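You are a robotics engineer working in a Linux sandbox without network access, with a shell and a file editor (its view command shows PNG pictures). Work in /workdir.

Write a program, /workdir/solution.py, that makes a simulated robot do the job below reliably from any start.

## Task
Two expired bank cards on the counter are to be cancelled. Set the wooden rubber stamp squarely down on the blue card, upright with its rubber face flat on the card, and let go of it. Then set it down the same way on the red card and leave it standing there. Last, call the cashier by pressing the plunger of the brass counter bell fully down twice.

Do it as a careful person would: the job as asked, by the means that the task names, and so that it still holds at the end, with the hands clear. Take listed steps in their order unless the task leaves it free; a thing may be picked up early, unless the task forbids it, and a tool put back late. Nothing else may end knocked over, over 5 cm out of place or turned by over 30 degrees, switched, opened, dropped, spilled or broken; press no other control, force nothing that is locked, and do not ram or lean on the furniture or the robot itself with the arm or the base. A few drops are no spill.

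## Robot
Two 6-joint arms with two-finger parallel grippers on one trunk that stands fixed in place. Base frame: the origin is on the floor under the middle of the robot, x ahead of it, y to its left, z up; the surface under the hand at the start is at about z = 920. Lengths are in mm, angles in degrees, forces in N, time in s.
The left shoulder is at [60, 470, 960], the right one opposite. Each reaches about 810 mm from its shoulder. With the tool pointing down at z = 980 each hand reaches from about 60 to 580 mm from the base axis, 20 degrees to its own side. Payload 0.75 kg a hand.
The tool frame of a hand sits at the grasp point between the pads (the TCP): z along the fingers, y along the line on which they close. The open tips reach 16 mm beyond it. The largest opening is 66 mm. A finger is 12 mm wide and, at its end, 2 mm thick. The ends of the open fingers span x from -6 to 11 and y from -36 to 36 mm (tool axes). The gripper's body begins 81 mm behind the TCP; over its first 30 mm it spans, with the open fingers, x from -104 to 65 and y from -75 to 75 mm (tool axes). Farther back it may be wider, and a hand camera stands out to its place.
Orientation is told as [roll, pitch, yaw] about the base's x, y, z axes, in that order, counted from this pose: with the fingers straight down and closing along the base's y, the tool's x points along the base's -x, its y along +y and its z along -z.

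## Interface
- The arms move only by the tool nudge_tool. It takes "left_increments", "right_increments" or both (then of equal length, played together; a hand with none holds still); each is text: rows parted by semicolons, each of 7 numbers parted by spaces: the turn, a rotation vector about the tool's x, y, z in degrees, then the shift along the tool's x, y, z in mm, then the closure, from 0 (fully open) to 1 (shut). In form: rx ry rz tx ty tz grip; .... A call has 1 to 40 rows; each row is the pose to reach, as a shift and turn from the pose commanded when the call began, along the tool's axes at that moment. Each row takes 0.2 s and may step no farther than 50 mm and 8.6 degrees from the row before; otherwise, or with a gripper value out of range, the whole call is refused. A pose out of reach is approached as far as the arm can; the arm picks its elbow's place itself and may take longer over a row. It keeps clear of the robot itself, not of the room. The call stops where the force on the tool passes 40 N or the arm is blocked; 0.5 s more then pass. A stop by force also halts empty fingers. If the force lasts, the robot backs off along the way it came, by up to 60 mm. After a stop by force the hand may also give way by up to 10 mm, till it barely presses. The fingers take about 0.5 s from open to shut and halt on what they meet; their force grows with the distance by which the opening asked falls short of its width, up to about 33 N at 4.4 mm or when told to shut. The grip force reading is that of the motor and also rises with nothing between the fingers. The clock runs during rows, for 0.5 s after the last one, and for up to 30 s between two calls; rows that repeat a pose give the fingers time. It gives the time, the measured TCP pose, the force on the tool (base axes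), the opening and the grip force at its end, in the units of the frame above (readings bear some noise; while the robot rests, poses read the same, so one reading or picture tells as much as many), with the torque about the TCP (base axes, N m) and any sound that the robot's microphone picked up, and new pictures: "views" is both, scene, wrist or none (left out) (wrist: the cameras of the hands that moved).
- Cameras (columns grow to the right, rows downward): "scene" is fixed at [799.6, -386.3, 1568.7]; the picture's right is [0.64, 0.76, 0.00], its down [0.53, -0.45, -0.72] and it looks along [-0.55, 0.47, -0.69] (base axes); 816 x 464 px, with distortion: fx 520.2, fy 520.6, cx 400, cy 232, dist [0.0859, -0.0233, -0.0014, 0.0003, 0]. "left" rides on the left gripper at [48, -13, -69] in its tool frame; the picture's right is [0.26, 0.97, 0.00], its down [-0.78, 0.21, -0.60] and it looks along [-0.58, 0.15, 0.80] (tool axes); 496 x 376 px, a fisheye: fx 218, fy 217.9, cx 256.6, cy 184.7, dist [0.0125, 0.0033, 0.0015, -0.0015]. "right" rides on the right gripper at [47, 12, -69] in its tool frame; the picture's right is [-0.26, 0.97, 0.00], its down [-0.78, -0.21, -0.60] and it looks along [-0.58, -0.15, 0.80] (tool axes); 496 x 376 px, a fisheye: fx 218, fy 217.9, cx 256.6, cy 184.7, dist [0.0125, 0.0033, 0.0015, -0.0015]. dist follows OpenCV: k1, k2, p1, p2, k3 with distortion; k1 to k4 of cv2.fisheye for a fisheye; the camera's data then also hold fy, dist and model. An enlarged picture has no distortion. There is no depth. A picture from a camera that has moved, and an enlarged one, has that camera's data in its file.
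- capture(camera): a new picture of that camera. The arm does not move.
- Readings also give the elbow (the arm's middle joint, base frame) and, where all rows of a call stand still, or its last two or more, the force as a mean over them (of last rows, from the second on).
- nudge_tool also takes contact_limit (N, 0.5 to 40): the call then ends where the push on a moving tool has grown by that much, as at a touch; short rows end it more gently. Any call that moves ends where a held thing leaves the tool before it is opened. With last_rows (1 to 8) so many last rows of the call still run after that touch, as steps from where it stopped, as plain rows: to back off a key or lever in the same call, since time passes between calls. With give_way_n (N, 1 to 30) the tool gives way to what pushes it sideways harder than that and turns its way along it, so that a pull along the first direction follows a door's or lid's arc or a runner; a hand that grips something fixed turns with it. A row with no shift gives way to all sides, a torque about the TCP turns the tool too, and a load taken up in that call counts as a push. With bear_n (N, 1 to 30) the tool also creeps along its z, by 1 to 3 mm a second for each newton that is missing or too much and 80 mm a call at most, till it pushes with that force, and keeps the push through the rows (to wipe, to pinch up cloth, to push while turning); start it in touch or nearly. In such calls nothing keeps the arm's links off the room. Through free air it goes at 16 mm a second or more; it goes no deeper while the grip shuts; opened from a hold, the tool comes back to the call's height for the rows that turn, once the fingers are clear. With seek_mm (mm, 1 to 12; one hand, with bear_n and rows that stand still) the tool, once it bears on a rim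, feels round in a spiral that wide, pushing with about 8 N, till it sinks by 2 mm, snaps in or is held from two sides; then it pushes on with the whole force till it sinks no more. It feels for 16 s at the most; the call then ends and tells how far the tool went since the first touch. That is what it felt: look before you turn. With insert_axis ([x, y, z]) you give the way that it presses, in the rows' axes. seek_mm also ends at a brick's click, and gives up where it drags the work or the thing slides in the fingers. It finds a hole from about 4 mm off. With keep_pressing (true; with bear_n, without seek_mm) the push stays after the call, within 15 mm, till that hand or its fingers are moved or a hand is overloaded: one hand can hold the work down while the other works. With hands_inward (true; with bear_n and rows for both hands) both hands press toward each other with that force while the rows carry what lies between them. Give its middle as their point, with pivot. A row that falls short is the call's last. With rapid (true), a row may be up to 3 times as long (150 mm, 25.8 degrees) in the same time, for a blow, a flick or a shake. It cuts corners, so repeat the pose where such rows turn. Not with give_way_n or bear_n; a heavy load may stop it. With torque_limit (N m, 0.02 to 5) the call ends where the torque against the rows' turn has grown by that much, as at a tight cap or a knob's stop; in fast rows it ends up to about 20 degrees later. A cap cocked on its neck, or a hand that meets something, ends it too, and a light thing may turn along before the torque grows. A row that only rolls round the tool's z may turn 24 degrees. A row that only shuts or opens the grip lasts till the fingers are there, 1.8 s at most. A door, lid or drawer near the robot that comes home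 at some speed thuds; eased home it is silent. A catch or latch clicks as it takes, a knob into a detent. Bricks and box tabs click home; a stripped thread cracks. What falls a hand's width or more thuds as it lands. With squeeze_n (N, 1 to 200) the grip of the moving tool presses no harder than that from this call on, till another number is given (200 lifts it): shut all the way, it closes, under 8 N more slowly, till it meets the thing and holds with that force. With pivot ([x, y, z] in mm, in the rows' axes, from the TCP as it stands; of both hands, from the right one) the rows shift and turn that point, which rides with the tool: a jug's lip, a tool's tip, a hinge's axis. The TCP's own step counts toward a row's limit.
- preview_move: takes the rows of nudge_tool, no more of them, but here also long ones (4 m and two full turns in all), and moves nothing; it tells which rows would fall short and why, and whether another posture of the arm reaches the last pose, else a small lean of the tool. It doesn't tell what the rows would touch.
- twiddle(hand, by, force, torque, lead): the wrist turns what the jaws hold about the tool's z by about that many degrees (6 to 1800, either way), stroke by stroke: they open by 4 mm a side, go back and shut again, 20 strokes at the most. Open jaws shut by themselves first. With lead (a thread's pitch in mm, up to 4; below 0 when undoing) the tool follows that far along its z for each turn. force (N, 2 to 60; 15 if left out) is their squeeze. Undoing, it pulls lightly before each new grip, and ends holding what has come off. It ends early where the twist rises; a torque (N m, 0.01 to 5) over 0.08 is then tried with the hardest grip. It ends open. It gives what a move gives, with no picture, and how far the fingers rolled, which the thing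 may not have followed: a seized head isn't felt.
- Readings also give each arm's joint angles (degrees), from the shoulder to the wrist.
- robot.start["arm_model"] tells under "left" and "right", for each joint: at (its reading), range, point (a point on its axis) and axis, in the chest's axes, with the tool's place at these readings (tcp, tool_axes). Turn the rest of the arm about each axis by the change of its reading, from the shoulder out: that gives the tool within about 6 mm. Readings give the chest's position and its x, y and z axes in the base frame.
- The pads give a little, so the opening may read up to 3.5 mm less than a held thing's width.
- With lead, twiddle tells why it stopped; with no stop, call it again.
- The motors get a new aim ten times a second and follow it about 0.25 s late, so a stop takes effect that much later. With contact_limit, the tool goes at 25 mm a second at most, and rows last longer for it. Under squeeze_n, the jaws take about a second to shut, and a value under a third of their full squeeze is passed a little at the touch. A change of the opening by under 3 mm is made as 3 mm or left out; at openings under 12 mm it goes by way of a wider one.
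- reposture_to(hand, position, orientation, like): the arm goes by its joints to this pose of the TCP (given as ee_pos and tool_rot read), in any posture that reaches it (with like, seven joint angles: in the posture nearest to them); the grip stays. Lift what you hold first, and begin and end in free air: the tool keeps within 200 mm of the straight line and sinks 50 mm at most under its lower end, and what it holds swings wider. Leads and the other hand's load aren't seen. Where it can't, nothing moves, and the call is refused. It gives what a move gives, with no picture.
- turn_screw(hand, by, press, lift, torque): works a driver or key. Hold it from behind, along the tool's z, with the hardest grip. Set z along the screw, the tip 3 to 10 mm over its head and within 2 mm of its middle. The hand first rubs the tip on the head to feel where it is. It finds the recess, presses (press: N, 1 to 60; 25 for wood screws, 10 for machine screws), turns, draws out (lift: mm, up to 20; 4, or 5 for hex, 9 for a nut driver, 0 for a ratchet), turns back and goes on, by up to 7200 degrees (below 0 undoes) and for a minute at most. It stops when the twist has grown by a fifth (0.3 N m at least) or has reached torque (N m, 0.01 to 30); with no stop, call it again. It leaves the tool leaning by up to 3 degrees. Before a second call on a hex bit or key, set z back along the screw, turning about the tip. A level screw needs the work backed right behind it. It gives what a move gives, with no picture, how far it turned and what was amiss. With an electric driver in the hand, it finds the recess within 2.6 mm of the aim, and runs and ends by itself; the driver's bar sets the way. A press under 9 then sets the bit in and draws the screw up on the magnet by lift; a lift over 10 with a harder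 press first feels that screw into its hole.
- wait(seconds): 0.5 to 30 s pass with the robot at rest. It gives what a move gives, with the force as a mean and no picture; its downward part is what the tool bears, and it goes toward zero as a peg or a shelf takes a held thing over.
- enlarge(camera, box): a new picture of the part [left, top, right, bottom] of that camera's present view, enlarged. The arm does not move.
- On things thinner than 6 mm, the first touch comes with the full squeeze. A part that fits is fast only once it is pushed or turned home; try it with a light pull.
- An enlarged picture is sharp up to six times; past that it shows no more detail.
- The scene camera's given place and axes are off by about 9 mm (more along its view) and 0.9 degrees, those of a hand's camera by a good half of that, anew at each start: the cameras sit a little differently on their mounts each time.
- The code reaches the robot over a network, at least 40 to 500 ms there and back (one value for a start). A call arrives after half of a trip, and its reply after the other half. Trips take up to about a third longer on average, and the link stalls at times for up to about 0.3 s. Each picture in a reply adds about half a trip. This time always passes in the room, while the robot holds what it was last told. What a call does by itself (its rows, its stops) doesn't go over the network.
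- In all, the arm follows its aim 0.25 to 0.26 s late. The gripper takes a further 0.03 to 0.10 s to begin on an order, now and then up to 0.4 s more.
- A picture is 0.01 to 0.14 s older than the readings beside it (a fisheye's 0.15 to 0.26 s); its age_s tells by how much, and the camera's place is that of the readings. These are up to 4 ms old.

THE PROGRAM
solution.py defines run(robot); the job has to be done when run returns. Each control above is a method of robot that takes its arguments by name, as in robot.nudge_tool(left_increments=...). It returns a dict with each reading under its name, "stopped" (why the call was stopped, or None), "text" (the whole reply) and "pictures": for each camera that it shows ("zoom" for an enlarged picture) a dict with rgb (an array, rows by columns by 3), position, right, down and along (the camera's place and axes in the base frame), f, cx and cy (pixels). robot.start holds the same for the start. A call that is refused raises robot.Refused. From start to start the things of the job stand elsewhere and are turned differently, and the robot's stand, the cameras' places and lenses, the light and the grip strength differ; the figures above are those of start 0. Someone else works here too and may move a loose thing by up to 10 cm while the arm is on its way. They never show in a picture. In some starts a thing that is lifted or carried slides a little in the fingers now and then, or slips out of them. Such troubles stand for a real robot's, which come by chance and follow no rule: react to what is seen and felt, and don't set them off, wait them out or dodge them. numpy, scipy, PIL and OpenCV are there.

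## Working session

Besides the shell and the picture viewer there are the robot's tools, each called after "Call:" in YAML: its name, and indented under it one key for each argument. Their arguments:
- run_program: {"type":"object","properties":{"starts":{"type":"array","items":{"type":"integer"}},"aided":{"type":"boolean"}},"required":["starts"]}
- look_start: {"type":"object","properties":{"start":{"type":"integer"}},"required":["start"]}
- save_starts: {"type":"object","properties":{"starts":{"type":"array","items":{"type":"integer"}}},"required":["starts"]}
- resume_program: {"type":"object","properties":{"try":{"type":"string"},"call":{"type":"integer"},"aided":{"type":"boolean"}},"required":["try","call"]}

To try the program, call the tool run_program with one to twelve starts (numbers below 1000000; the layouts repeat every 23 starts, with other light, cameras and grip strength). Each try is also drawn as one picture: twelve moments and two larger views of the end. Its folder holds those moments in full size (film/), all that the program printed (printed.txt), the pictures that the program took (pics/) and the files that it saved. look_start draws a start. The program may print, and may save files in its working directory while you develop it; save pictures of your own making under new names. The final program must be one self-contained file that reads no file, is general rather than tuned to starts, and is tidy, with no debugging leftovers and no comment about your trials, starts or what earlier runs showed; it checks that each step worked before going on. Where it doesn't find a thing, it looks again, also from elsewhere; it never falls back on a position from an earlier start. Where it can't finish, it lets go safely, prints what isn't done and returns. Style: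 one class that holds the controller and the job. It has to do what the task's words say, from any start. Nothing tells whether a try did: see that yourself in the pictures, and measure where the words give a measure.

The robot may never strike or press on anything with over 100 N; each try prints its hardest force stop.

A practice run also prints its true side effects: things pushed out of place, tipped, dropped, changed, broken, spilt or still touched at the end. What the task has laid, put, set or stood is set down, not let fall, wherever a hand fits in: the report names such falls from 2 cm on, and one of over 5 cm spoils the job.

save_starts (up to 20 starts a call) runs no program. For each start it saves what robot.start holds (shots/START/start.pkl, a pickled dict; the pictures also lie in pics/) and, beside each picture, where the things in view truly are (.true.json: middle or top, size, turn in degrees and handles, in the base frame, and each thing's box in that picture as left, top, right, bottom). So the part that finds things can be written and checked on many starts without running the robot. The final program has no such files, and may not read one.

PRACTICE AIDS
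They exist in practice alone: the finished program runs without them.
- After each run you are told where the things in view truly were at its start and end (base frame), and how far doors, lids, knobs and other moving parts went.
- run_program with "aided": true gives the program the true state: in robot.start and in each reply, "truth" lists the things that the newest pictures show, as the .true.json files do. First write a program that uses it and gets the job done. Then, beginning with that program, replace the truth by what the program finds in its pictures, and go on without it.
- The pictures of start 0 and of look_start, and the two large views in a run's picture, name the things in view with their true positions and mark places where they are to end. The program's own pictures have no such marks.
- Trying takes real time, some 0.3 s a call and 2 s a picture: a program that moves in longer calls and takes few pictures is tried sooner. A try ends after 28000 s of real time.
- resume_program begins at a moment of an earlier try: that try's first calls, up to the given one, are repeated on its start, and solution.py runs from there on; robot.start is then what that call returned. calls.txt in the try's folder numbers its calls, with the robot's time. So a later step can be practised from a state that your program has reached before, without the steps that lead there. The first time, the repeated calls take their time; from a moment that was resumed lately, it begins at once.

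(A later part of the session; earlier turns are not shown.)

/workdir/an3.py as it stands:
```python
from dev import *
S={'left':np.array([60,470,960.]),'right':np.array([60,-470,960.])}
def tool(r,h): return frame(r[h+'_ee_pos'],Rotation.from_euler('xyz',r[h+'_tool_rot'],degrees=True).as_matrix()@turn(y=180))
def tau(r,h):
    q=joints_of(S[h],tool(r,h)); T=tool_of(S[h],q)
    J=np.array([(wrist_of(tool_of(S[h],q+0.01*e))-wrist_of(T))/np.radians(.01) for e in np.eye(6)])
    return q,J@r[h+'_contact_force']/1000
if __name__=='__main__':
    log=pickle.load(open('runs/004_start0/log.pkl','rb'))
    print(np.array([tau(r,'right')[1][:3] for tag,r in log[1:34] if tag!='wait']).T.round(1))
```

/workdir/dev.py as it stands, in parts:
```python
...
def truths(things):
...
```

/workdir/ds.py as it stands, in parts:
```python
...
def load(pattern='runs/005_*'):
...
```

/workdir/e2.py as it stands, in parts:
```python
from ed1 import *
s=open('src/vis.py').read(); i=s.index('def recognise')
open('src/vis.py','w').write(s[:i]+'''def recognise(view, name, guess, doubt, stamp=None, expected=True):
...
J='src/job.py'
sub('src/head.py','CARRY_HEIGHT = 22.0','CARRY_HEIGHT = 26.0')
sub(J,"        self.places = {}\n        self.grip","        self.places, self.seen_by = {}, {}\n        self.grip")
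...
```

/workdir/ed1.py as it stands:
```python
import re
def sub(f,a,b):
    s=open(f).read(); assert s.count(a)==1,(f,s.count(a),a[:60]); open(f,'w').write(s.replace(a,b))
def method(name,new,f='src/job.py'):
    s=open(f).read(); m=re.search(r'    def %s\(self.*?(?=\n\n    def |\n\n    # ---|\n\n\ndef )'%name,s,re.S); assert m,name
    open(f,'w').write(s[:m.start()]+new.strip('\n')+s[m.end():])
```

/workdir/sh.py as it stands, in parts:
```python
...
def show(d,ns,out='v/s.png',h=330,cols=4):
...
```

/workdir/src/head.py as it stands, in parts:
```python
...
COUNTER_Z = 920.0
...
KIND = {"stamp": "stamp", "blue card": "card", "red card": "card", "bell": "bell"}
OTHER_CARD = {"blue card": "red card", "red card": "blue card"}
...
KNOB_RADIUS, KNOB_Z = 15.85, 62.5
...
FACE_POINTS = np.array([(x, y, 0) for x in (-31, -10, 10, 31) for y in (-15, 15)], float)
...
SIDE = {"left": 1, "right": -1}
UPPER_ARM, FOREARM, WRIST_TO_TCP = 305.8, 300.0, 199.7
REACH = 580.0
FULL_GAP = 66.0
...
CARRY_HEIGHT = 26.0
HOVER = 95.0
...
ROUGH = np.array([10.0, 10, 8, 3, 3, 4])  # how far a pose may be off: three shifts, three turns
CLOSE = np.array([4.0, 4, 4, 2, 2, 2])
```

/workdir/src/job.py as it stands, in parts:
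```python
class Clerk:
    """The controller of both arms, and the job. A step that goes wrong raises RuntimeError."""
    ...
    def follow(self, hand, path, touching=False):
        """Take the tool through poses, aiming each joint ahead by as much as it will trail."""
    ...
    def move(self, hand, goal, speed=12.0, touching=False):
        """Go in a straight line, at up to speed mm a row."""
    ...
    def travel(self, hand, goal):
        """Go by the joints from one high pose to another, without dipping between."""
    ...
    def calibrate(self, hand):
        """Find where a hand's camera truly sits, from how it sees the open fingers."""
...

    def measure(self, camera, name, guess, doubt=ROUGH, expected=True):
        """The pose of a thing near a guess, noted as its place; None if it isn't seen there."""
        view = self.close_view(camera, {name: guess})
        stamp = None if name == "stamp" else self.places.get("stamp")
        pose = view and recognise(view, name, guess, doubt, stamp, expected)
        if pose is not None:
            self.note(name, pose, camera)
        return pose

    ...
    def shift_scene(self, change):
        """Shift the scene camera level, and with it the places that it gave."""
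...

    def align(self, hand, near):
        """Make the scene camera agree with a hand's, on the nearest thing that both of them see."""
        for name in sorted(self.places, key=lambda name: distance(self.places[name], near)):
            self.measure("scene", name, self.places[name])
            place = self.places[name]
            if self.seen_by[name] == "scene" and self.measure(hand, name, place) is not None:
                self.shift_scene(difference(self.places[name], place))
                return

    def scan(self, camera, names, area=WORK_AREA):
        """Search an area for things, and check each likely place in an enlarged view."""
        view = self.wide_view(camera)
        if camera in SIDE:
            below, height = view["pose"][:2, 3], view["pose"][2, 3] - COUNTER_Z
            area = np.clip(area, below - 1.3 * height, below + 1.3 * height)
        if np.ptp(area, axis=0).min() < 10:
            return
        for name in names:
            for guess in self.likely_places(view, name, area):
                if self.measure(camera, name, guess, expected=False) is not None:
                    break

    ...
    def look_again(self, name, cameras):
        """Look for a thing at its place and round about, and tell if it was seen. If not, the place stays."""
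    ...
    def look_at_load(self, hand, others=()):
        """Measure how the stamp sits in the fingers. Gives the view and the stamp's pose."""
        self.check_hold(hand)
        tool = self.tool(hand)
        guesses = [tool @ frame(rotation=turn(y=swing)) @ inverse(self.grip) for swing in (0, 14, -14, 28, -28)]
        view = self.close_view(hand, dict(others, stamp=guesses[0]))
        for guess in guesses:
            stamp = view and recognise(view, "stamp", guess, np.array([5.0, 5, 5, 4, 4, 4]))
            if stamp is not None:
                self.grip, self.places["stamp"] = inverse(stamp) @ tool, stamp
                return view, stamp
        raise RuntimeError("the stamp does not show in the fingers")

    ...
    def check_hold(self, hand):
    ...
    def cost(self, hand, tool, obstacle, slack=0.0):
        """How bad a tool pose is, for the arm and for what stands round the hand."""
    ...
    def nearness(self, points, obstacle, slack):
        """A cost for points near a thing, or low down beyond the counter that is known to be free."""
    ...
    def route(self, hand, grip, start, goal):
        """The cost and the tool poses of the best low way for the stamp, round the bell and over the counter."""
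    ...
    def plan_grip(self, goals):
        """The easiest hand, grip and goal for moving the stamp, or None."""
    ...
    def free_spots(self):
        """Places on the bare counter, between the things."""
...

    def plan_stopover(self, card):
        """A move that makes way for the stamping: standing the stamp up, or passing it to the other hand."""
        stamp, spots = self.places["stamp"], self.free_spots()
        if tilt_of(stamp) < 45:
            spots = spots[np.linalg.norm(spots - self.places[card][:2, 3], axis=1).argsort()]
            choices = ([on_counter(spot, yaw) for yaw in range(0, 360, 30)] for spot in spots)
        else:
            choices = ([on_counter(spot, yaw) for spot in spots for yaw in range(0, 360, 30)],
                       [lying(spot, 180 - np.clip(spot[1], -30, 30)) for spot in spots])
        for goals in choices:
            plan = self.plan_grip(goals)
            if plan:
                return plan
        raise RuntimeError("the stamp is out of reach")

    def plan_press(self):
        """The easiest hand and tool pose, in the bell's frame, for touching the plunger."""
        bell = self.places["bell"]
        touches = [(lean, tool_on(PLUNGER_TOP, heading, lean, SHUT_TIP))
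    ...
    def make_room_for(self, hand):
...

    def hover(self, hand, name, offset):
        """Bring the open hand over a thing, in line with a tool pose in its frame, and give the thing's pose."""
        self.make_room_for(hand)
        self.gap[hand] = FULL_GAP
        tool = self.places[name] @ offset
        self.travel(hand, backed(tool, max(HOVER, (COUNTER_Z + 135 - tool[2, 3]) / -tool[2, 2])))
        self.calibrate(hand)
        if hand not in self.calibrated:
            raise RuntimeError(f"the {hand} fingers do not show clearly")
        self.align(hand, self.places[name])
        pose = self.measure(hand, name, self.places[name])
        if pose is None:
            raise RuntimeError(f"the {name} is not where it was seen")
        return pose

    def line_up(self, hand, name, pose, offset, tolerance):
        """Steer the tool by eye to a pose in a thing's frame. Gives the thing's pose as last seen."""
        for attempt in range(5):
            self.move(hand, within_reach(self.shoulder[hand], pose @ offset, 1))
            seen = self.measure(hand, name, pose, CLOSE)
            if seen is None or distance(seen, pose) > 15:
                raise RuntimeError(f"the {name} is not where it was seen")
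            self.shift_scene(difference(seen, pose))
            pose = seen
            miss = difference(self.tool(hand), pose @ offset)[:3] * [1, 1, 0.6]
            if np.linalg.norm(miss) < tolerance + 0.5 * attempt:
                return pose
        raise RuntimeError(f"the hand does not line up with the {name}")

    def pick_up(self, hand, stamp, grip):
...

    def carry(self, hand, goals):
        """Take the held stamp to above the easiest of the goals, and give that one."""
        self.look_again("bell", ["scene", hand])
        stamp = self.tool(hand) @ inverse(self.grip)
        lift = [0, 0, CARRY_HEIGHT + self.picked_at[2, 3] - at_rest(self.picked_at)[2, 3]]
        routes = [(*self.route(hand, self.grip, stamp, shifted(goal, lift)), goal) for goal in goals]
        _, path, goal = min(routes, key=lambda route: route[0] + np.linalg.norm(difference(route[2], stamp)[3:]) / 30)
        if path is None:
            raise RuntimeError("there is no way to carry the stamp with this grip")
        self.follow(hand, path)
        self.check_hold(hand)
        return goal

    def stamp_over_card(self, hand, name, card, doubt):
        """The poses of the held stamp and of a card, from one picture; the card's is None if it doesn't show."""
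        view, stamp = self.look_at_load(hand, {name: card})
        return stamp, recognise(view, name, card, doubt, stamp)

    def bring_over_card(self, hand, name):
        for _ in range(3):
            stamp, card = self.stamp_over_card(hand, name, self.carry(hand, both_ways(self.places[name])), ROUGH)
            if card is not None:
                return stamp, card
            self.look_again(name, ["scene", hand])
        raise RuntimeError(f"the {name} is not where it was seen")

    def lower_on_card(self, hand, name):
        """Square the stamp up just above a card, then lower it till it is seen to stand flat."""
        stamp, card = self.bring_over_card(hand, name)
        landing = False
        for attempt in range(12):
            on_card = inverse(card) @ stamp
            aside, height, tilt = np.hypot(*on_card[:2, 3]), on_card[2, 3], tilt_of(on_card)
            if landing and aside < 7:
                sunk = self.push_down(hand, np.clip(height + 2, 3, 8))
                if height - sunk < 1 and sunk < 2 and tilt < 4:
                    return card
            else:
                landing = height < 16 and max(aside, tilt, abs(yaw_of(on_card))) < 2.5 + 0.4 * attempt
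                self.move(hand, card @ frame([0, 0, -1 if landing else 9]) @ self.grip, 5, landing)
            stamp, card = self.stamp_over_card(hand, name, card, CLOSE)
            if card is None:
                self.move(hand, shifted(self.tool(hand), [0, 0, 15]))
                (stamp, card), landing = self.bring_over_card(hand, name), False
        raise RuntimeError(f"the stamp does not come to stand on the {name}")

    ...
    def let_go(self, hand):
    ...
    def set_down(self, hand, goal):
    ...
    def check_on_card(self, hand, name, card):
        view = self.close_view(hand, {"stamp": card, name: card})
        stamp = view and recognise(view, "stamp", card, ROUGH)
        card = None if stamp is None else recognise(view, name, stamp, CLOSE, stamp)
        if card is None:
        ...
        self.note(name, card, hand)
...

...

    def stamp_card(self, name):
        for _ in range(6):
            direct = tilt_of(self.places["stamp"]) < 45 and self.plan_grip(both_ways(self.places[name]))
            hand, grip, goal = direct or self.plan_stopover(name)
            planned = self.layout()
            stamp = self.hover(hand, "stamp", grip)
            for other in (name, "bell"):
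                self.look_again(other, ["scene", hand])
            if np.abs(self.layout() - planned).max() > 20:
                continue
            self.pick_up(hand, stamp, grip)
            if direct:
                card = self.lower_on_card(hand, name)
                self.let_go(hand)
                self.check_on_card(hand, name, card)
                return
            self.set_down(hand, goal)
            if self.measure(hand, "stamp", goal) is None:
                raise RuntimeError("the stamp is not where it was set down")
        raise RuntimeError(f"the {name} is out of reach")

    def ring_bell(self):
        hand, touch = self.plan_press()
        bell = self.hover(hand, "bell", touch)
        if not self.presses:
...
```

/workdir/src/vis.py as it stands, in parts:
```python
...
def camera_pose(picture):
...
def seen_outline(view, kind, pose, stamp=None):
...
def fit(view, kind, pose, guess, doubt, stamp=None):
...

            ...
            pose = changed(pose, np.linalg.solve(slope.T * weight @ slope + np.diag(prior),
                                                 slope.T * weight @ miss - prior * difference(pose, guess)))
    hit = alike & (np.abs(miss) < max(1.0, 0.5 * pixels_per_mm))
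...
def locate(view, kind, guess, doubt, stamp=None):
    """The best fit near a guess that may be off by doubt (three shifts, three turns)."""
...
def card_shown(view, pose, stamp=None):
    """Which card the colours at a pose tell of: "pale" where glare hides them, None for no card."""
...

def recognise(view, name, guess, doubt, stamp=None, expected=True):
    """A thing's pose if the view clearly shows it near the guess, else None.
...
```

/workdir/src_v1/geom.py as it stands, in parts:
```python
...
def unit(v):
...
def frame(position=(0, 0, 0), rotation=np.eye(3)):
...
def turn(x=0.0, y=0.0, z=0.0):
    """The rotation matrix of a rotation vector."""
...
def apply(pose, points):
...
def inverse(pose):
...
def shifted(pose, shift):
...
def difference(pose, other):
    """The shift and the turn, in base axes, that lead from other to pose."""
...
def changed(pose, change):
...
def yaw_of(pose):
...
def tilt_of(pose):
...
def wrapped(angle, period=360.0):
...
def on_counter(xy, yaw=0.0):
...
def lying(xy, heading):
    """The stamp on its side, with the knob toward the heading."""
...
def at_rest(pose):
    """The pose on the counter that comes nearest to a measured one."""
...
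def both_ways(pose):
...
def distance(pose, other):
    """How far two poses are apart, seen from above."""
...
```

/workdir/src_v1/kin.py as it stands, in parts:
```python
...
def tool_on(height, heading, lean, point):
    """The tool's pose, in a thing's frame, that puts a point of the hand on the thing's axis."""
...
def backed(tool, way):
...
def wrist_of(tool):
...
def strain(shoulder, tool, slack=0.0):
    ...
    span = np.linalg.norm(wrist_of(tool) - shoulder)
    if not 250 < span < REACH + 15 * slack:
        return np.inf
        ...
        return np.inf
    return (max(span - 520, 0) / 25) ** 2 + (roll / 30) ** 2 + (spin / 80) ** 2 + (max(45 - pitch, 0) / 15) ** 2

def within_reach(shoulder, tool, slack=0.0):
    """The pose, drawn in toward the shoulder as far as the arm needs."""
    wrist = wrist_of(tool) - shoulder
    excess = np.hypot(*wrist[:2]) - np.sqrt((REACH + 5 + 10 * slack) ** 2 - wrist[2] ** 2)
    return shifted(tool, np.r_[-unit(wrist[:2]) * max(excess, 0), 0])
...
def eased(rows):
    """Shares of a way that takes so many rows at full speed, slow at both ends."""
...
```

```bash
cd /workdir && python3 sm.py 008 | cut -c1-200; python3 tr.py runs/008_start58 27 56
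```

```text
52 118s 102 rB1/-1° rR1/0°  h22 h29 tilt 5 bell 7c,7,0,7c,7,0 look 1 weak 3  
58 308s 232 rB178/75° lB7/5° rB1/1° rR2/0°  h14 h13 h13 h24 h24 h24 h24 h24 h24 h27 tilt 5 bell 7c,7,0,7c,7,0 look 4 weak 48 [(72, ' bell', 8)] ['the blue card is not where it was seen', 'the blue car
59 135s 87 rB1/0° rR2/0°  h24 h30 tilt 3 bell 7c,7,0,7c,7,0 look 0 weak 0  
60 132s 92 lB2/1° rR3/1°  h16 h26 tilt 5 bell 7c,7,0,7c,7,0 look 0 weak 0  
61 154s 92 rB2/0° rR3/0°  h32 h23 tilt 5 bell 7c,7,0,7c,7,0 look 0 weak 1  
62 133s 107 rB1/0° rR2/0°  h24 h26 tilt 2 bell 7c,7,0,7c,7,0 look 1 weak 8  
63 139s 89 rB0/0° rR1/0°  h27 h29 tilt 3 bell 7c,7,0,7c,7,0 look 0 weak 0  
64 158s 93 rB2/0° rR1/1°  h28 h29 tilt 4 bell 7c,7,0,7c,7,0 look 0 weak 5  
65 173s 120 rB2/1° rR1/0°  h24 h27 tilt 3 bell 7c,7,0,7c,7,0 look 1 weak 17  
66 136s 85 rB1/-1° rR1/1°  h25 h25 tilt 2 bell 7c,7,0,7c,7,0 look 0 weak 0  
67 120s 91 rB1/0° rR2/0°  h23 h27 tilt 2 bell 6c,7,0,7c,7,0 look 0 weak 0  
68 129s 87 rB3/1° rR4/0°  h24 h26 tilt 4 bell 7c,7,0,7c,7,0 look 0 weak 0  
 |27rz st(0.77 0.29; -0 -19 -1) |28rz st(0.36 0.16; 1 -1 -0)
29 37s r travel<park [221 -330 1110] g66 Fz6 S 352 59 959 t0   e(1 0 -0)
30 41s l travel<survey [401 129 1099] g66 Fz-10 S 352 59 959 t0   e(1 -1 -1) |31sW |32sz st(0.62 0.51; 0 -2 -1) |33sz st(0.72 0.10; -2 4 6) |34sz st(0.68 0.19; 0 -6 11) |35sz st(0.40 0.26; -1 -2 4) |36sz st(0.35 0.49; -0 -2 5) |37lW |38lz st(0.91 0.82; 0 -0 -1)
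39 51s l travel<park [219 330 1109] g66 Fz8 S 352 59 959 t0   e(-1 -0 -1)
40 56s r travel<hover [363 9 1060] g66 Fz-7 S 352 59 959 t0   e(1 -0 -1) |41sz st(0.40 0.04; 15 9 -3) |42sz be(0.70 0.81; -0 -0 2) |43rz be(0.28 0.97; 1 -27 -13) |44sz ca(1.00 1.00; -0 0 -3) |45sz ca(0.47 0.45; -1 2 -4) |46rz st(0.87 0.75; 5 -8 -13) |47sz ca(1.00 1.00; 0 -0 -3) |48sz be(0.68 0.84; 0 -0 2)
49 62s r move<line_up [359 29 1007] g66 Fz4 S 352 59 959 t0   e(0 -1 -4) |50rz st(0.88 0.72; -2 3 1)
51 64s r move<line_up [353 58 969] g66 Fz-3 S 352 59 959 t0   e(1 -1 -1) |52rz st(0.85 0.71; -1 3 3)
53 66s r move<line_up [351 61 971] g66 Fz-4 S 352 59 959 t0   e(-0 -0 -2) |54rz st(0.85 0.70; 0 -0 0)
55 69s r set_fingers<pick_up [351 62 972] g27 Fz1 S 352 59 959 t0  
56 71s r move<pick_up [351 61 997] g27 Fz-9 S 351 58 984 t0   e(0 -1 -1)
```

```bash
cd /workdir && python3 tr.py runs/008_start58 57 76 | cut -c1-260; python3 tr.py runs/008_start58 110 175 | cut -c1-170 | grep -v -e park -e back_off; python3 sh.py runs/008_start58 43,60,61 300
```

```text
 |57rz st(0.94 0.55; 0 -2 -1) |58sz be(0.64 0.81; -0 0 2)
59 80s r carry<bring_over_card [484 -44 997] g27 Fz-8 S 476 -45 973 t5   e(-1 2 -1) |60rz st(0.92 0.54; 0 -0 -0) ca(0.80 0.39; 6 -17 10) |61sz ca(0.83 0.79; -2 2 -3) |62sz be(0.65 0.91; -0 0 3)
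63 83s r carry<bring_over_card [482 -43 996] g27 Fz-7 S 475 -44 972 t4   e(-1 0 -3) |64rz st(0.90 0.52; 0 0 -0) ca(0.75 0.36; 7 -19 10) |65sz ca(0.83 0.77; -3 6 2) |66sz be(0.64 0.88; 0 -0 3)
67 86s r carry<bring_over_card [480 -38 996] g27 Fz-8 S 473 -38 972 t5   e(-0 -0 -3) |68rz st(0.85 0.55; -1 1 0) ca(0.35 0.09; 15 -2 20) |69sz ca(0.70 0.84; 3 -5 -0)
!! the blue card is not where it was seen |70rz st(0.94 0.54; 1 -1 -0) |71sz be(0.67 0.88; -0 0 3)
72 96s r carry<set_down [355 60 996] g27 Fz-7 S 354 57 983 t3   e(1 -1 -3) |73rz st(0.88 0.64; 0 -0 0)
74 99s r move<lower_on_counter [356 60 974] g27 Fz7 S 356 57 961 t2   e(1 -0 -0)
75 100s r push_down<lower_on_counter [356 60 972] g27 Fz9 S 356 57 960 t2  
76 101s r push_down<lower_on_counter [356 61 972] g27 Fz11 S 356 58 959 t2  
 |110lz st(0.90 0.72; -4 -28 1) |111lz st(0.82 0.82; -1 -2 -0) |112sz ca(0.56 0.71; 0 -3 -9) |113sz be(0.12 0.19; -0 1 3) |114lz be(0.74 0.84; -0 -3 -1)
115 155s l move<line_up [375 88 1018] g66 Fz5 S 358 60 959 t0   e(0 1 -2) |116lz st(0.88 0.73; -0 -0 -1)
117 158s l move<line_up [357 59 981] g66 Fz6 S 358 60 959 t0   e(-0 1 -1) |118lz st(0.94 0.62; 0 1 -0)
119 162s l set_fingers<pick_up [356 59 978] g27 Fz6 S 357 60 959 t0  
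120 164s l move<pick_up [357 60 1003] g27 Fz-10 S 358 61 984 t0   e(1 1 -0) |121lz st(0.76 0.66; 1 0 2) |122sz be(0.34 0.12; 1 1 -0) |123sW |124sz be(0.35 0.12; 1 -0 1) |
127 172s l carry<bring_over_card [475 -77 1002] g27 Fz-1 S 474 -76 983 t2   e(-1 -1 -3) |128lz st(0.80 0.57; -1 0 -0) ca(0.05 1.00; -0 1 -0) |129sz ca(1.00 1.00; -1 3 -3)
131 175s l carry<bring_over_card [474 -74 1002] g27 Fz-7 S 473 -73 983 t2   e(-1 -1 -3) |132lz st(0.90 0.52; 1 -1 1) ca(0.05 1.00; -0 -2 0) |133sz ca(0.92 1.00; 0 -0 -3) 
135 179s l carry<bring_over_card [476 -76 1002] g27 Fz-9 S 474 -74 983 t2   e(-2 -1 -2) |136lz st(0.74 0.65; -0 1 -1) ca(0.10 1.00; -0 -2 -0) |137sz ca(1.00 1.00; -0 0 -3
!! the blue card is not where it was seen |138lz st(0.76 0.67; -0 0 0) |139sz be(0.72 0.88; -0 0 3)
140 182s l carry<set_down [473 -74 1002] g27 Fz-8 S 471 -72 983 t2  stopped in row 3 (left hand): the force on the tool passed its limit a e(116 -135 -3)
!! stopped in row 3 (left hand): the force on the tool passed its limit at 40 N (the readings are from 
141 184s l move<lower_on_counter [470 -71 981] g27 Fz2 S 469 -71 962 t3   e(0 -1 -0)
142 186s l push_down<lower_on_counter [469 -71 981] g27 Fz3 S 469 -71 962 t4  
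143 187s l push_down<lower_on_counter [469 -72 981] g27 Fz2 S 468 -71 962 t4  
144 190s l set_fingers<let_go [468 -73 980] g66 Fz2 S 468 -72 960 t0  
153 206s r travel<hover [439 -87 1067] g66 Fz-8 S 468 -72 960 t0   e(2 2 -1) |154sz st(0.84 0.85; 0 -1 -4) |155rz st(0.88 0.86; 5 -7 -2) |156rz st(0.90 0.82; 0 -0 -2) |15
159 210s r move<line_up [456 -81 1024] g66 Fz7 S 468 -72 960 t0   e(1 3 -1) |160rz st(0.90 0.89; -2 2 0)
161 213s r move<line_up [474 -73 975] g66 Fz8 S 468 -72 960 t0   e(0 0 -5) |162rz st(0.92 0.80; -1 3 -0)
163 214s r move<line_up [472 -71 976] g66 Fz3 S 468 -72 960 t0   e(0 -1 -4) |164rz st(0.94 0.83; -0 -0 -0)
165 218s r set_fingers<pick_up [472 -71 976] g26 Fz0 S 468 -72 960 t0  
166 220s r move<pick_up [472 -68 1000] g26 Fz-10 S 468 -70 984 t0   e(-0 2 -2) |167rz st(0.96 0.74; 1 -1 0) |168sz be(0.71 0.88; 0 -0 2)
169 222s r carry<bring_over_card [481 -73 998] g26 Fz-7 S 477 -74 983 t4   e(0 1 -4) |170rz st(0.94 0.63; -0 -0 0) ca(1.00 0.97; 0 -3 -2)
171 224s r move<lower_on_card [482 -72 982] g26 Fz8 S 477 -74 966 t2   e(1 1 -3) |172rz st(0.82 0.66; 0 0 -0) ca(1.00 1.00; -0 1 0)
173 226s r move<lower_on_card [481 -72 976] g26 Fz5 S 477 -74 961 t2   e(1 1 1) |174rz st(0.84 0.70; -0 0 0) ca(1.00 0.91; -1 1 -0)
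175 228s r push_down<lower_on_card [481 -72 976] g26 Fz4 S 477 -74 961 t2  
```

```bash
cd /workdir && python3 sh.py runs/008_start58 43,60,128,139 300; cat > x5.py <<'E'
from dev import *
log=pickle.load(open('runs/008_start58/log.pkl','rb')); C=[None]+[e for e in log if e[0]=='call']
for n in (56,59,120,127,131,135,140,141):
    h=list(C[n][2])[0].split('_')[0]; r=C[n][3]; print(n,h,r[h+'_tool_rot'],r[h+'_joint angles'],r[h+'_contact_force'])
print(C[140][2]['left_increments'].split(';')[:6]); print(C[140][3]['stopped'])
print(log[0][1]['arm_model']['left']['range'])
E
python3 x5.py
```

```text
56 right [-2.7, -32.8, 103.6] [54.1, 35.8, 0.0, 54.8, 24.5, 66.6, -54.1] [-1.8, -1.8, -9.1]
59 right [-0.2, -34.8, -7.2] [54.8, 40.3, 0.0, 47.7, -31.3, 76.4, 65.3] [-16.8, -23.9, -8.4]
120 left [-0.5, -41.4, -121.0] [39.1, 24.3, 0.0, 76.4, 42.2, 77.2, -91.2] [-1.2, 0.7, -9.8]
127 left [-0.4, -43.5, -48.9] [53.6, 43.5, 0.0, 44.5, -3.7, 48.7, 5.8] [-10.3, 13.5, -1.3]
131 left [-0.1, -44.2, -49.5] [53.5, 41.9, 0.0, 47.8, -3.8, 46.2, 5.5] [-19.9, 25.5, -7.1]
135 left [-0.5, -39.8, -47.4] [53.7, 47.5, 0.0, 35.5, -4.2, 57.5, 7.1] [-21.1, 29.8, -9.1]
140 left [-0.7, -39.5, -48.2] [53.6, 46.3, 0.0, 37.6, -3.3, 56.8, 5.9] [-20.4, 27.4, -8.4]
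141 left [0.0, -45.0, -48.3] [54.1, 40.3, 0.0, 55.1, -6.4, 39.9, 8.9] [20.0, -26.1, 2.3]
['0.530 -2.014 0.218 -12.537 -0.680 -20.742 1.000', '1.269 -2.055 1.073 -10.195 -1.970 -22.372 1.000', '2.479 -2.124 2.474 -6.381 -3.996 -25.064 1.000', '4.134 -2.220 4.393 -1.197 -6.699 -28.777 1.000', '6.199 -2.340 6.791 5.231 -9.918 -33.441 1.000', '8.629 -2.478 9.619 12.758 -13.422 -38.962 1.000']
stopped in row 3 (left hand): the force on the tool passed its limit at 40 N (the readings are from after the stop); the commanded pose is now the measured one
[[-175.0, 175.0], [-104.0, 70.0], [0.0, 0.0], [2.0, 178.0], [-175.0, 175.0], [-105.0, 126.0], [-175.0, 175.0]]
```

View /workdir/v/s.png

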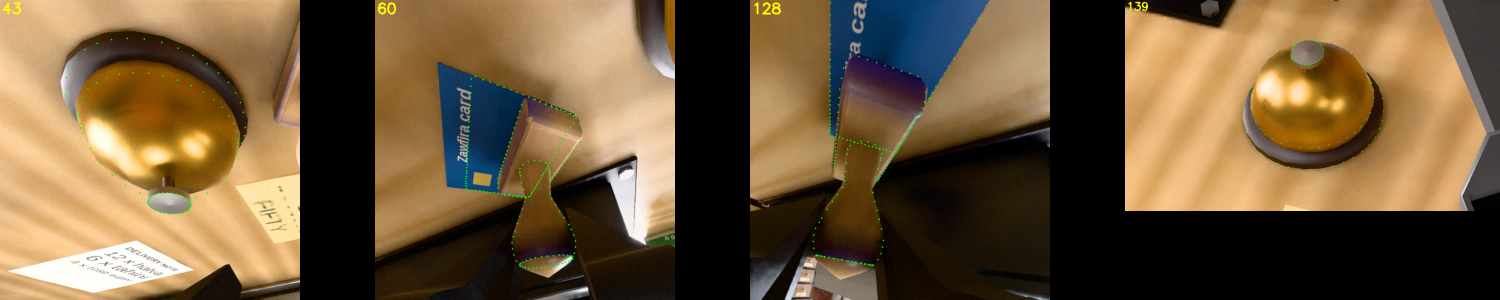

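```bash
cd /workdir && cat > x6.py <<'E'
from dev import *
R=[]
for d in glob.glob('runs/00[678]_*'):
    for e in pickle.load(open(d+'/log.pkl','rb')):
        if e[0]=='call' and e[1]=='nudge_tool' and not {'press','push_down','set_fingers'}&set(e[4]):
            h=list(e[2])[0].split('_')[0]; R.append((e[3][h+'_joint angles'][3],np.linalg.norm(e[3][h+'_contact_force'])))
R=np.array(R)
for a in range(30,100,10):
    m=(R[:,0]>=a)&(R[:,0]<a+10); print(a,m.sum(),np.percentile(R[m,1],[50,90,100]).round() if m.any() else '',end=' | ')
st=pickle.load(open('shots/0/start.pkl','rb')); print()
pic=st['pictures']['right']; t=frame(st['right_ee_pos'],Rotation.from_euler('xyz',st['right_tool_rot'],degrees=True).as_matrix()@turn(y=180)); M=inverse(t)@camera_pose(pic)
for h in (26,9):
  for lean in range(20,50,5):
    print(h,lean,[int(np.bincount(seen_outline(dict(pic,pose=frame([0,0,h])@tool_on(KNOB_Z,hd,lean,(2.5,0,-2))@M),'card',np.eye(4),frame([0,0,h]))[:,6].astype(int),minlength=2).min()) for hd in range(0,180,10)])
E
python3 x6.py
```

```text
30 3 [35. 37. 38.] | 40 14 [30. 34. 34.] | 50 75 [23. 28. 33.] | 60 267 [17. 24. 28.] | 70 162 [10. 22. 26.] | 80 73 [ 9. 19. 21.] | 90 91 [10. 18. 20.] | 
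26 20 [19, 20, 21, 20, 20, 22, 24, 26, 26, 27, 20, 27, 26, 26, 25, 23, 21, 19]
26 25 [11, 6, 4, 11, 16, 19, 22, 23, 26, 27, 22, 27, 27, 26, 24, 21, 19, 15]
26 30 [6, 2, 3, 5, 11, 15, 19, 22, 23, 23, 22, 28, 27, 25, 22, 19, 16, 11]
26 35 [3, 1, 3, 5, 7, 13, 17, 19, 18, 16, 15, 25, 18, 20, 20, 17, 13, 9]
26 40 [3, 1, 3, 5, 7, 9, 14, 17, 15, 10, 6, 0, 9, 15, 19, 15, 11, 6]
26 45 [3, 0, 3, 5, 7, 9, 12, 16, 12, 7, 2, 0, 3, 10, 15, 14, 10, 5]
9 20 [21, 22, 21, 22, 21, 22, 24, 24, 25, 27, 30, 27, 25, 25, 24, 23, 22, 21]
9 25 [16, 18, 22, 16, 18, 19, 21, 24, 26, 27, 30, 27, 26, 25, 24, 21, 20, 17]
9 30 [12, 7, 4, 10, 14, 16, 19, 22, 25, 27, 28, 27, 26, 25, 22, 19, 17, 14]
9 35 [8, 4, 3, 5, 11, 14, 17, 20, 23, 25, 28, 27, 26, 24, 20, 17, 15, 12]
9 40 [5, 3, 3, 4, 7, 12, 15, 18, 21, 19, 23, 27, 23, 22, 19, 16, 13, 10]
9 45 [3, 3, 3, 4, 5, 9, 14, 16, 18, 15, 12, 12, 14, 18, 18, 15, 12, 8]
```

```bash
cd /workdir && cat > e3.py <<'E'
from ed1 import *
J='src/job.py'
s=open('src/vis.py').read(); i=s.index('def recognise')
open('src/vis.py','w').write(s[:i]+'''def recognise(view, name, guess, doubt, need, stamp=None):
    """A thing's pose if enough of its outline shows near the guess, else None.

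    A card whose colour is lost in glare has to show more of it.
    """
    pose, shares = locate(view, KIND[name], guess, doubt, stamp)
    colour = card_shown(view, pose, stamp) if name in OTHER_CARD else name
    each, both = np.add(need, {name: 0, "pale": 0.25}.get(colour, np.inf))
    return pose if shares.min() > each and shares.sum() > both else None
''')
sub('src/head.py','REACH = 580.0','REACH = 562.0')
open('src/head.py','a').write('''CLEARLY = 0.45, 1.25  # how much of an outline has to show: the share of each of its two parts, their sum
FAIRLY = 0.3, 1.05
BARELY = -1.0, 0.65
''')
sub('src/kin.py','REACH + 15 * slack','REACH + 14 * slack')
sub('src/kin.py','(max(span - 520, 0) / 25)','(max(span - 515, 0) / 20)')
sub('src/kin.py','(REACH + 5 + 10 * slack)','(REACH + 20 * slack)')
sub(J,"doubt=ROUGH, expected=True):","doubt=ROUGH, need=CLEARLY):")
sub(J,"doubt, stamp, expected)","doubt, need, stamp)")
sub(J,", guess, expected=False)",", guess)")
sub(J,"np.array([5.0, 5, 5, 4, 4, 4]))","np.array([5.0, 5, 5, 4, 4, 4]), FAIRLY)")
sub(J,"self.measure(hand, name, pose, CLOSE)","self.measure(hand, name, pose, CLOSE, FAIRLY)")
sub(J,'''recognise(view, "stamp", card, ROUGH)''','''recognise(view, "stamp", card, ROUGH, FAIRLY)''')
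sub(J,"recognise(view, name, stamp, CLOSE, stamp)","recognise(view, name, stamp, CLOSE, FAIRLY, stamp)")
method('align','''
    def align(self, hand, near):
        """Make the scene camera agree with a hand's, on the nearest thing that both of them see."""
        for name in sorted(self.places, key=lambda name: distance(self.places[name], near)):
            pose = self.measure("scene", name, self.places[name])
            if pose is not None and self.look_again(name, [hand]):
                self.shift_scene(difference(self.places[name], pose))
                return
''')
method('hover','''
    def hover(self, hand, name, offset):
        """Bring the open hand over a thing, in line with a tool pose in its frame, and give the thing's pose."""
        self.make_room_for(hand)
        self.gap[hand] = FULL_GAP
        place = self.places[name]
        tool = place @ offset
        self.travel(hand, backed(tool, max(HOVER, (COUNTER_Z + 135 - tool[2, 3]) / -tool[2, 2])))
        self.calibrate(hand)
        if hand not in self.calibrated:
            raise RuntimeError(f"the {hand} fingers do not show clearly")
        self.align(hand, place)
        if self.seen_by[name] != hand or self.places[name] is place:
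            self.look_again(name, [hand])
        pose = self.measure(hand, name, self.places[name], need=FAIRLY)
        if pose is None or distance(pose, place) > 50:
            raise RuntimeError(f"the {name} is not where it was seen")
        return pose
''')
method('stamp_over_card','''
    def stamp_over_card(self, hand, name, card, doubt, need):
        """The poses of the held stamp and of a card, from one picture; the card's is None if it doesn't show."""
        view, stamp = self.look_at_load(hand, {name: card})
        return stamp, recognise(view, name, card, doubt, need, stamp)
''')
method('bring_over_card','''
    def bring_over_card(self, hand, name):
        """Carry the stamp to a card. A leaning hand stops short of it, so that its camera sees the near end."""
        for _ in range(3):
            short = frame(np.r_[self.grip[:2, 2], 0] * min(160 * (abs(self.grip[2, 2]) - 0.95), 0))
            goal = self.carry(hand, [card @ short for card in both_ways(self.places[name])])
            stamp, card = self.stamp_over_card(hand, name, goal @ inverse(short), ROUGH, CLEARLY)
            if card is not None:
                return stamp, card
            if not self.look_again(name, [hand]):
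                self.look_again(name, ["scene"])
        raise RuntimeError(f"the {name} is not where it was seen")
''')
sub(J,"self.stamp_over_card(hand, name, card, CLOSE)","self.stamp_over_card(hand, name, card, CLOSE, BARELY)")
E
python3 e3.py; cat > pl.py <<'E'
from dev import *
exec(open('src/job.py').read())
class Fake: start=pickle.load(open('shots/0/start.pkl','rb'))
def layout(s):
    T=[]
    for k in (s,s+23):
        for f in sorted(glob.glob(f'shots/{k}/pics/*.true.json')):
            j=json.load(open(f)); j=j if isinstance(j,list) else j['things']
            T.append(j)
    out={}
    for j in T:
        t=truths(j)
        if 'red' not in t: t.pop('blue',0)
        out.update(t)
    for d in glob.glob('runs/00[78]_*'):
        if int(d.split('start')[1])%23==s and len(out)<5:
            for e in pickle.load(open(d+'/log.pkl','rb')):
                if e[0]=='call' and 'red' in truths(e[3].get('truth',[])): out={**truths(e[3]['truth']),**out}
    return {n:out[n.split()[0]] for n in KIND}
def desc(c,plan):
    hand,grip,goal=plan; st=c.places['stamp']; lift=[0,0,CARRY_HEIGHT]
    sp=[np.linalg.norm(wrist_of(p@grip)-c.shoulder[hand]) for p in (st,goal)]
    return f"{hand[0]} lean{180-tilt_of(grip):.0f} rot{wrapped(yaw_of(goal)-yaw_of(st)):.0f} span{max(sp):.0f} c{c.cost(hand,st@grip,'bell'):.0f}+{c.cost(hand,goal@grip,'bell'):.0f} r{c.route(hand,grip,shifted(st,lift),shifted(goal,lift))[0]:.0f}"
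if __name__=='__main__':
    import os
    if not os.path.exists('layouts.pkl'): pickle.dump([layout(s) for s in range(23)],open('layouts.pkl','wb'))
    for s,P in enumerate(pickle.load(open('layouts.pkl','rb'))):
        c=Clerk(Fake); c.places=dict(P); o=[]
        for n in OTHER_CARD:
            plan=c.plan_grip(both_ways(P[n])); o.append(desc(c,plan) if plan else 'NONE'); c.places['stamp']=P[n]
        try: h,t=c.plan_press(); o.append(f"{h[0]} {180-tilt_of(t):.0f}")
        except RuntimeError: o.append('NOBELL')
        print(s,' | '.join(o))
E
time python3 pl.py
```

```text
0 r lean30 rot-64 span543 c2+1 r5 | r lean20 rot65 span524 c1+0 r2 | l 20
1 l lean30 rot36 span539 c0+2 r4 | r lean40 rot94 span562 c6+3 r11 | l 10
2 l lean25 rot-57 span527 c1+0 r2 | r lean20 rot47 span528 c1+1 r2 | l 30
3 r lean30 rot2 span528 c0+0 r2 | r lean30 rot9 span533 c1+1 r3 | l 20
4 r lean15 rot44 span483 c1+0 r1 | r lean15 rot-94 span478 c0+1 r2 | l 35
5 r lean25 rot-81 span525 c1+1 r3 | r lean20 rot34 span524 c0+0 r1 | l 15
6 r lean30 rot-33 span534 c0+1 r3 | r lean30 rot-24 span535 c1+0 r2 | l 35
7 r lean35 rot37 span558 c5+5 r10 | r lean25 rot78 span537 c2+2 r4 | l 5
8 l lean35 rot42 span536 c2+1 r3 | r lean40 rot50 span541 c2+3 r5 | l 10
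9 l lean45 rot20 span549 c4+3 r7 | r lean25 rot68 span527 c0+1 r2 | l 20
10 r lean20 rot26 span527 c0+0 r1 | r lean15 rot20 span477 c0+0 r0 | l 40
11 r lean40 rot53 span555 c4+3 r10 | r lean20 rot10 span518 c0+0 r1 | l 40
12 r lean40 rot-107 span542 c4+3 r15 | r lean25 rot-3 span534 c1+0 r2 | l 25
13 r lean25 rot24 span527 c1+1 r2 | r lean25 rot-83 span527 c1+2 r3 | l 35
14 l lean35 rot-84 span548 c3+3 r20 | r lean15 rot17 span478 c0+0 r0 | l 20
15 r lean20 rot66 span524 c0+1 r2 | r lean15 rot-71 span456 c0+0 r0 | l 20
16 r lean30 rot20 span522 c0+0 r1 | r lean25 rot-98 span528 c2+1 r4 | l 25
17 r lean25 rot10 span531 c1+0 r2 | r lean20 rot33 span516 c0+0 r1 | l 35
18 r lean40 rot50 span537 c3+2 r5 | r lean35 rot44 span553 c4+3 r8 | l 15
19 r lean25 rot-82 span521 c0+2 r3 | r lean15 rot45 span465 c1+0 r1 | l 30
20 r lean35 rot-120 span553 c5+4 r10 | r lean25 rot56 span537 c1+1 r4 | l 20
21 r lean20 rot12 span511 c1+0 r2 | r lean20 rot1 span509 c0+0 r0 | l 30
22 r lean20 rot59 span513 c0+0 r1 | r lean15 rot28 span471 c0+0 r0 | l 25
real	0m9.412s
user	0m9.341s
sys	0m0.071s
```

```bash
cd /workdir && cat > e4.py <<'E'
from ed1 import *
J='src/job.py'
sub('src/head.py','REACH = 562.0','REACH = 553.0')
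sub('src/kin.py','REACH + 14 * slack','REACH + 19 * slack')
sub('src/kin.py','(REACH + 20 * slack)','(REACH + 8 + 16 * slack)')
method('route','''
    def route(self, hand, grip, start, goals, lift=CARRY_HEIGHT):
        """The best low way for the stamp, round the bell and over the counter: its cost, tool poses and goal."""
        front = min(place[0, 3] for place in self.places.values())
        best = np.inf, None, None
        for goal, bulge in itertools.product(goals, (0, 25, -25, 50, -50, 80, -80, 115, -115)):
            change = difference(shifted(goal, [0, 0, lift]), start)
            way, angle = np.linalg.norm(change.reshape(2, 3), axis=1)
            across = np.r_[unit(change[[1, 0]] * [1, -1]), 0] * bulge
            stamps = [shifted(changed(start, change * share), across * np.sin(np.pi * share))
                      for share in eased(max((way + abs(bulge)) / 16, angle / 5.5))]
            costs = [self.cost(hand, stamp @ grip, "bell", 1) + self.nearness(apply(stamp, FACE_POINTS), "bell", 1)
                     + (max(front - stamp[0, 3], 0) / 6) ** 2 for stamp in stamps]
            cost = max(costs) + np.mean(costs) + abs(bulge) / 25 + angle / 30
            if cost < best[0]:
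                best = cost, [stamp @ grip for stamp in stamps], goal
        return best

    def effort(self, hand, grip, goals):
        return self.route(hand, grip, shifted(self.places["stamp"], [0, 0, CARRY_HEIGHT]), goals)[0]
''')
method('plan_grip','''
    def plan_grip(self, goals, limit=np.inf):
        """The easiest hand, grip and goal for moving the stamp; None if all cost more than the limit."""
        stamp, options = self.places["stamp"], []
        leans, pad = (range(0, 50, 5), (2.5, 0, -2)) if tilt_of(stamp) < 45 else (range(40, 95, 5), (3.5, 0, 6))
        for hand, heading, lean in itertools.product(SIDE, range(0, 360, 10), leans):
            grip = tool_on(KNOB_Z, heading, lean, pad)
            cost = self.cost(hand, stamp @ grip, "bell") + ((lean - 18) / 10) ** 2
            if cost < limit:
                options += [(cost + self.cost(hand, goal @ grip, "bell") + distance(stamp, goal) / 50, hand, grip, goal)
                            for goal in goals]
        for cost, hand, grip, goal in sorted(options, key=lambda option: option[0])[:20]:
            if cost < limit and self.effort(hand, grip, [goal]) < 5 * limit:
                return hand, grip, goal
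        return None
''')
method('plan_stopover','''
    def plan_stopover(self, card):
        """A move that makes way for the stamping: standing the stamp up, or bringing it nearer and turning it."""
        stamp, spots = self.places["stamp"], self.free_spots()
        if tilt_of(stamp) < 45:
            spots = sorted(spots, key=lambda spot: np.linalg.norm(spot - (card + stamp)[:2, 3] / 2))[:8]
            choices = [[goal for spot in spots[:count] for goal in both_ways(on_counter(spot, yaw))]
                       for count in (2, 8) for yaw in np.linspace(0, 1, 3) * wrapped(
                           yaw_of(stamp) - yaw_of(card), 180) + yaw_of(card)]
        else:
            choices = [[on_counter(spot, yaw) for spot in spots for yaw in range(0, 360, 30)],
                       [lying(spot, 180 - np.clip(spot[1], -30, 30)) for spot in spots]]
        for limit, goals in itertools.product((30, np.inf), choices):
            plan = self.plan_grip(goals, limit)
            if plan:
                return plan
        raise RuntimeError("the stamp is out of reach")
''')
method('carry','''
    def carry(self, hand, goals):
        """Take the held stamp to above the easiest of the goals, and give that one."""
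        self.look_again("bell", ["scene", hand])
        lift = CARRY_HEIGHT + self.picked_at[2, 3] - at_rest(self.picked_at)[2, 3]
        _, path, goal = self.route(hand, self.grip, self.tool(hand) @ inverse(self.grip), goals, lift)
        if path is None:
            raise RuntimeError("there is no way to carry the stamp with this grip")
        self.follow(hand, path)
        self.check_hold(hand)
        return goal
''')
sub(J,"self.move(hand, card @ frame([0, 0, -1 if landing else 9]) @ self.grip, 5, landing)",
"""tool = card @ frame([0, 0, -1 if landing else 9]) @ self.grip
                self.move(hand, within_reach(self.shoulder[hand], tool, 1), 5, landing)""")
method('stamp_card','''
    def stamp_card(self, name):
        limit = 30
        for _ in range(7):
            direct = tilt_of(self.places["stamp"]) < 45 and self.plan_grip(both_ways(self.places[name]), limit)
            hand, grip, goal = direct or self.plan_stopover(self.places[name])
            planned = self.effort(hand, grip, [goal])
            stamp = self.hover(hand, "stamp", grip)
            for other in (name, "bell"):
                self.look_again(other, ["scene", hand])
            if self.effort(hand, grip, both_ways(self.places[name]) if direct else [goal]) > 2 * planned + 6:
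                continue
            self.pick_up(hand, stamp, grip)
            if direct:
                card = self.lower_on_card(hand, name)
                self.let_go(hand)
                self.check_on_card(hand, name, card)
                return
            self.set_down(hand, goal)
            if not self.look_again("stamp", [hand, "scene"]):
                raise RuntimeError("the stamp is not where it was set down")
            limit += 60
        raise RuntimeError(f"the {name} is out of reach")
''')
sub('pl.py',"c.route(hand,grip,shifted(st,lift),shifted(goal,lift))[0]","c.effort(hand,grip,[goal])")
E
python3 e4.py; cat > pl2.py <<'E'
from pl import *
def chain(P,names=OTHER_CARD):
    c=Clerk(Fake); c.places=dict(P); o=[]; extra=0; tm=0
    for n in names:
        limit=30
        for k in range(5):
            t=time.process_time()
            direct=tilt_of(c.places['stamp'])<45 and c.plan_grip(both_ways(P[n]),limit)
            try: plan=direct or c.plan_stopover(P[n])
            except RuntimeError: o.append('FAIL'); return o,99,tm
            tm=max(tm,time.process_time()-t)
            o.append(('' if direct else '*L' if tilt_of(plan[2])>45 else '*')+desc(c,plan)); c.places['stamp']=plan[2]; limit+=60
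            if direct: break
            extra+=1
        else: return o+['LOOP'],99,tm
    return o,extra,tm
def rand(r):
    nx,ny=r.choice([400,450]),r.choice([170,220,270,320,370]); e=nx-105
    while 1:
        P={'bell':on_counter([min(e+r.uniform(115,230),535),ny-150]),'stamp':on_counter([e+r.uniform(20,160),ny-r.uniform(90,315)],r.uniform(0,360)),'blue card':on_counter([min(e+r.uniform(40,205),540),ny-r.uniform(260,420)],r.uniform(0,360)),'red card':on_counter([min(e+r.uniform(30,205),540),ny-r.uniform(335,535)],r.uniform(0,360))}
        if min(distance(a,b) for a,b in itertools.combinations(P.values(),2))>85: return P
if __name__=='__main__':
    for s,P in enumerate(pickle.load(open('layouts.pkl','rb'))):
        o,x,t=chain(P)
        if x or 'lean45' in str(o): print(s,f'{t:.0f}s',' | '.join(o))
    r=np.random.default_rng(0); X=[]
    for s in range(70):
        P=rand(r); o,x,t=chain(P); X.append(x)
        if x>1: print([list(map(int,p[:2,3])) for p in P.values()],f'{t:.0f}s',' | '.join(o)[:200])
    print(np.unique(X,return_counts=True))
E
time python3 pl2.py
```

```text
1 0s l lean30 rot36 span539 c0+2 r5 | r lean45 rot-86 span544 c3+4 r10
9 0s l lean45 rot20 span549 c4+3 r8 | r lean25 rot68 span527 c0+1 r4
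11 0s r lean45 rot53 span539 c2+4 r8 | r lean20 rot10 span518 c0+0 r1
[[491, 170], [370, 226], [535, -37], [470, -202]] 0s *l lean20 rot-30 span516 c0+0 r5 | *l lean35 rot0 span530 c0+1 r4 | *l lean35 rot0 span551 c1+3 r8 | r lean40 rot0 span547 c2+3 r7 | r lean40 rot31 span549 c3+2 r7
[[535, 220], [418, 71], [540, 5], [470, -125]] 0s *l lean25 rot-36 span530 c1+1 r4 | *l lean30 rot0 span533 c0+1 r3 | *l lean35 rot0 span528 c0+0 r2 | *l lean35 rot0 span528 c0+0 r3 | *l lean35 rot0 span528 c0+0 r3 | LOOP
(array([ 0,  1,  3, 99]), array([58, 10,  1,  1]))
real	0m33.841s
user	0m32.961s
sys	0m0.084s
```

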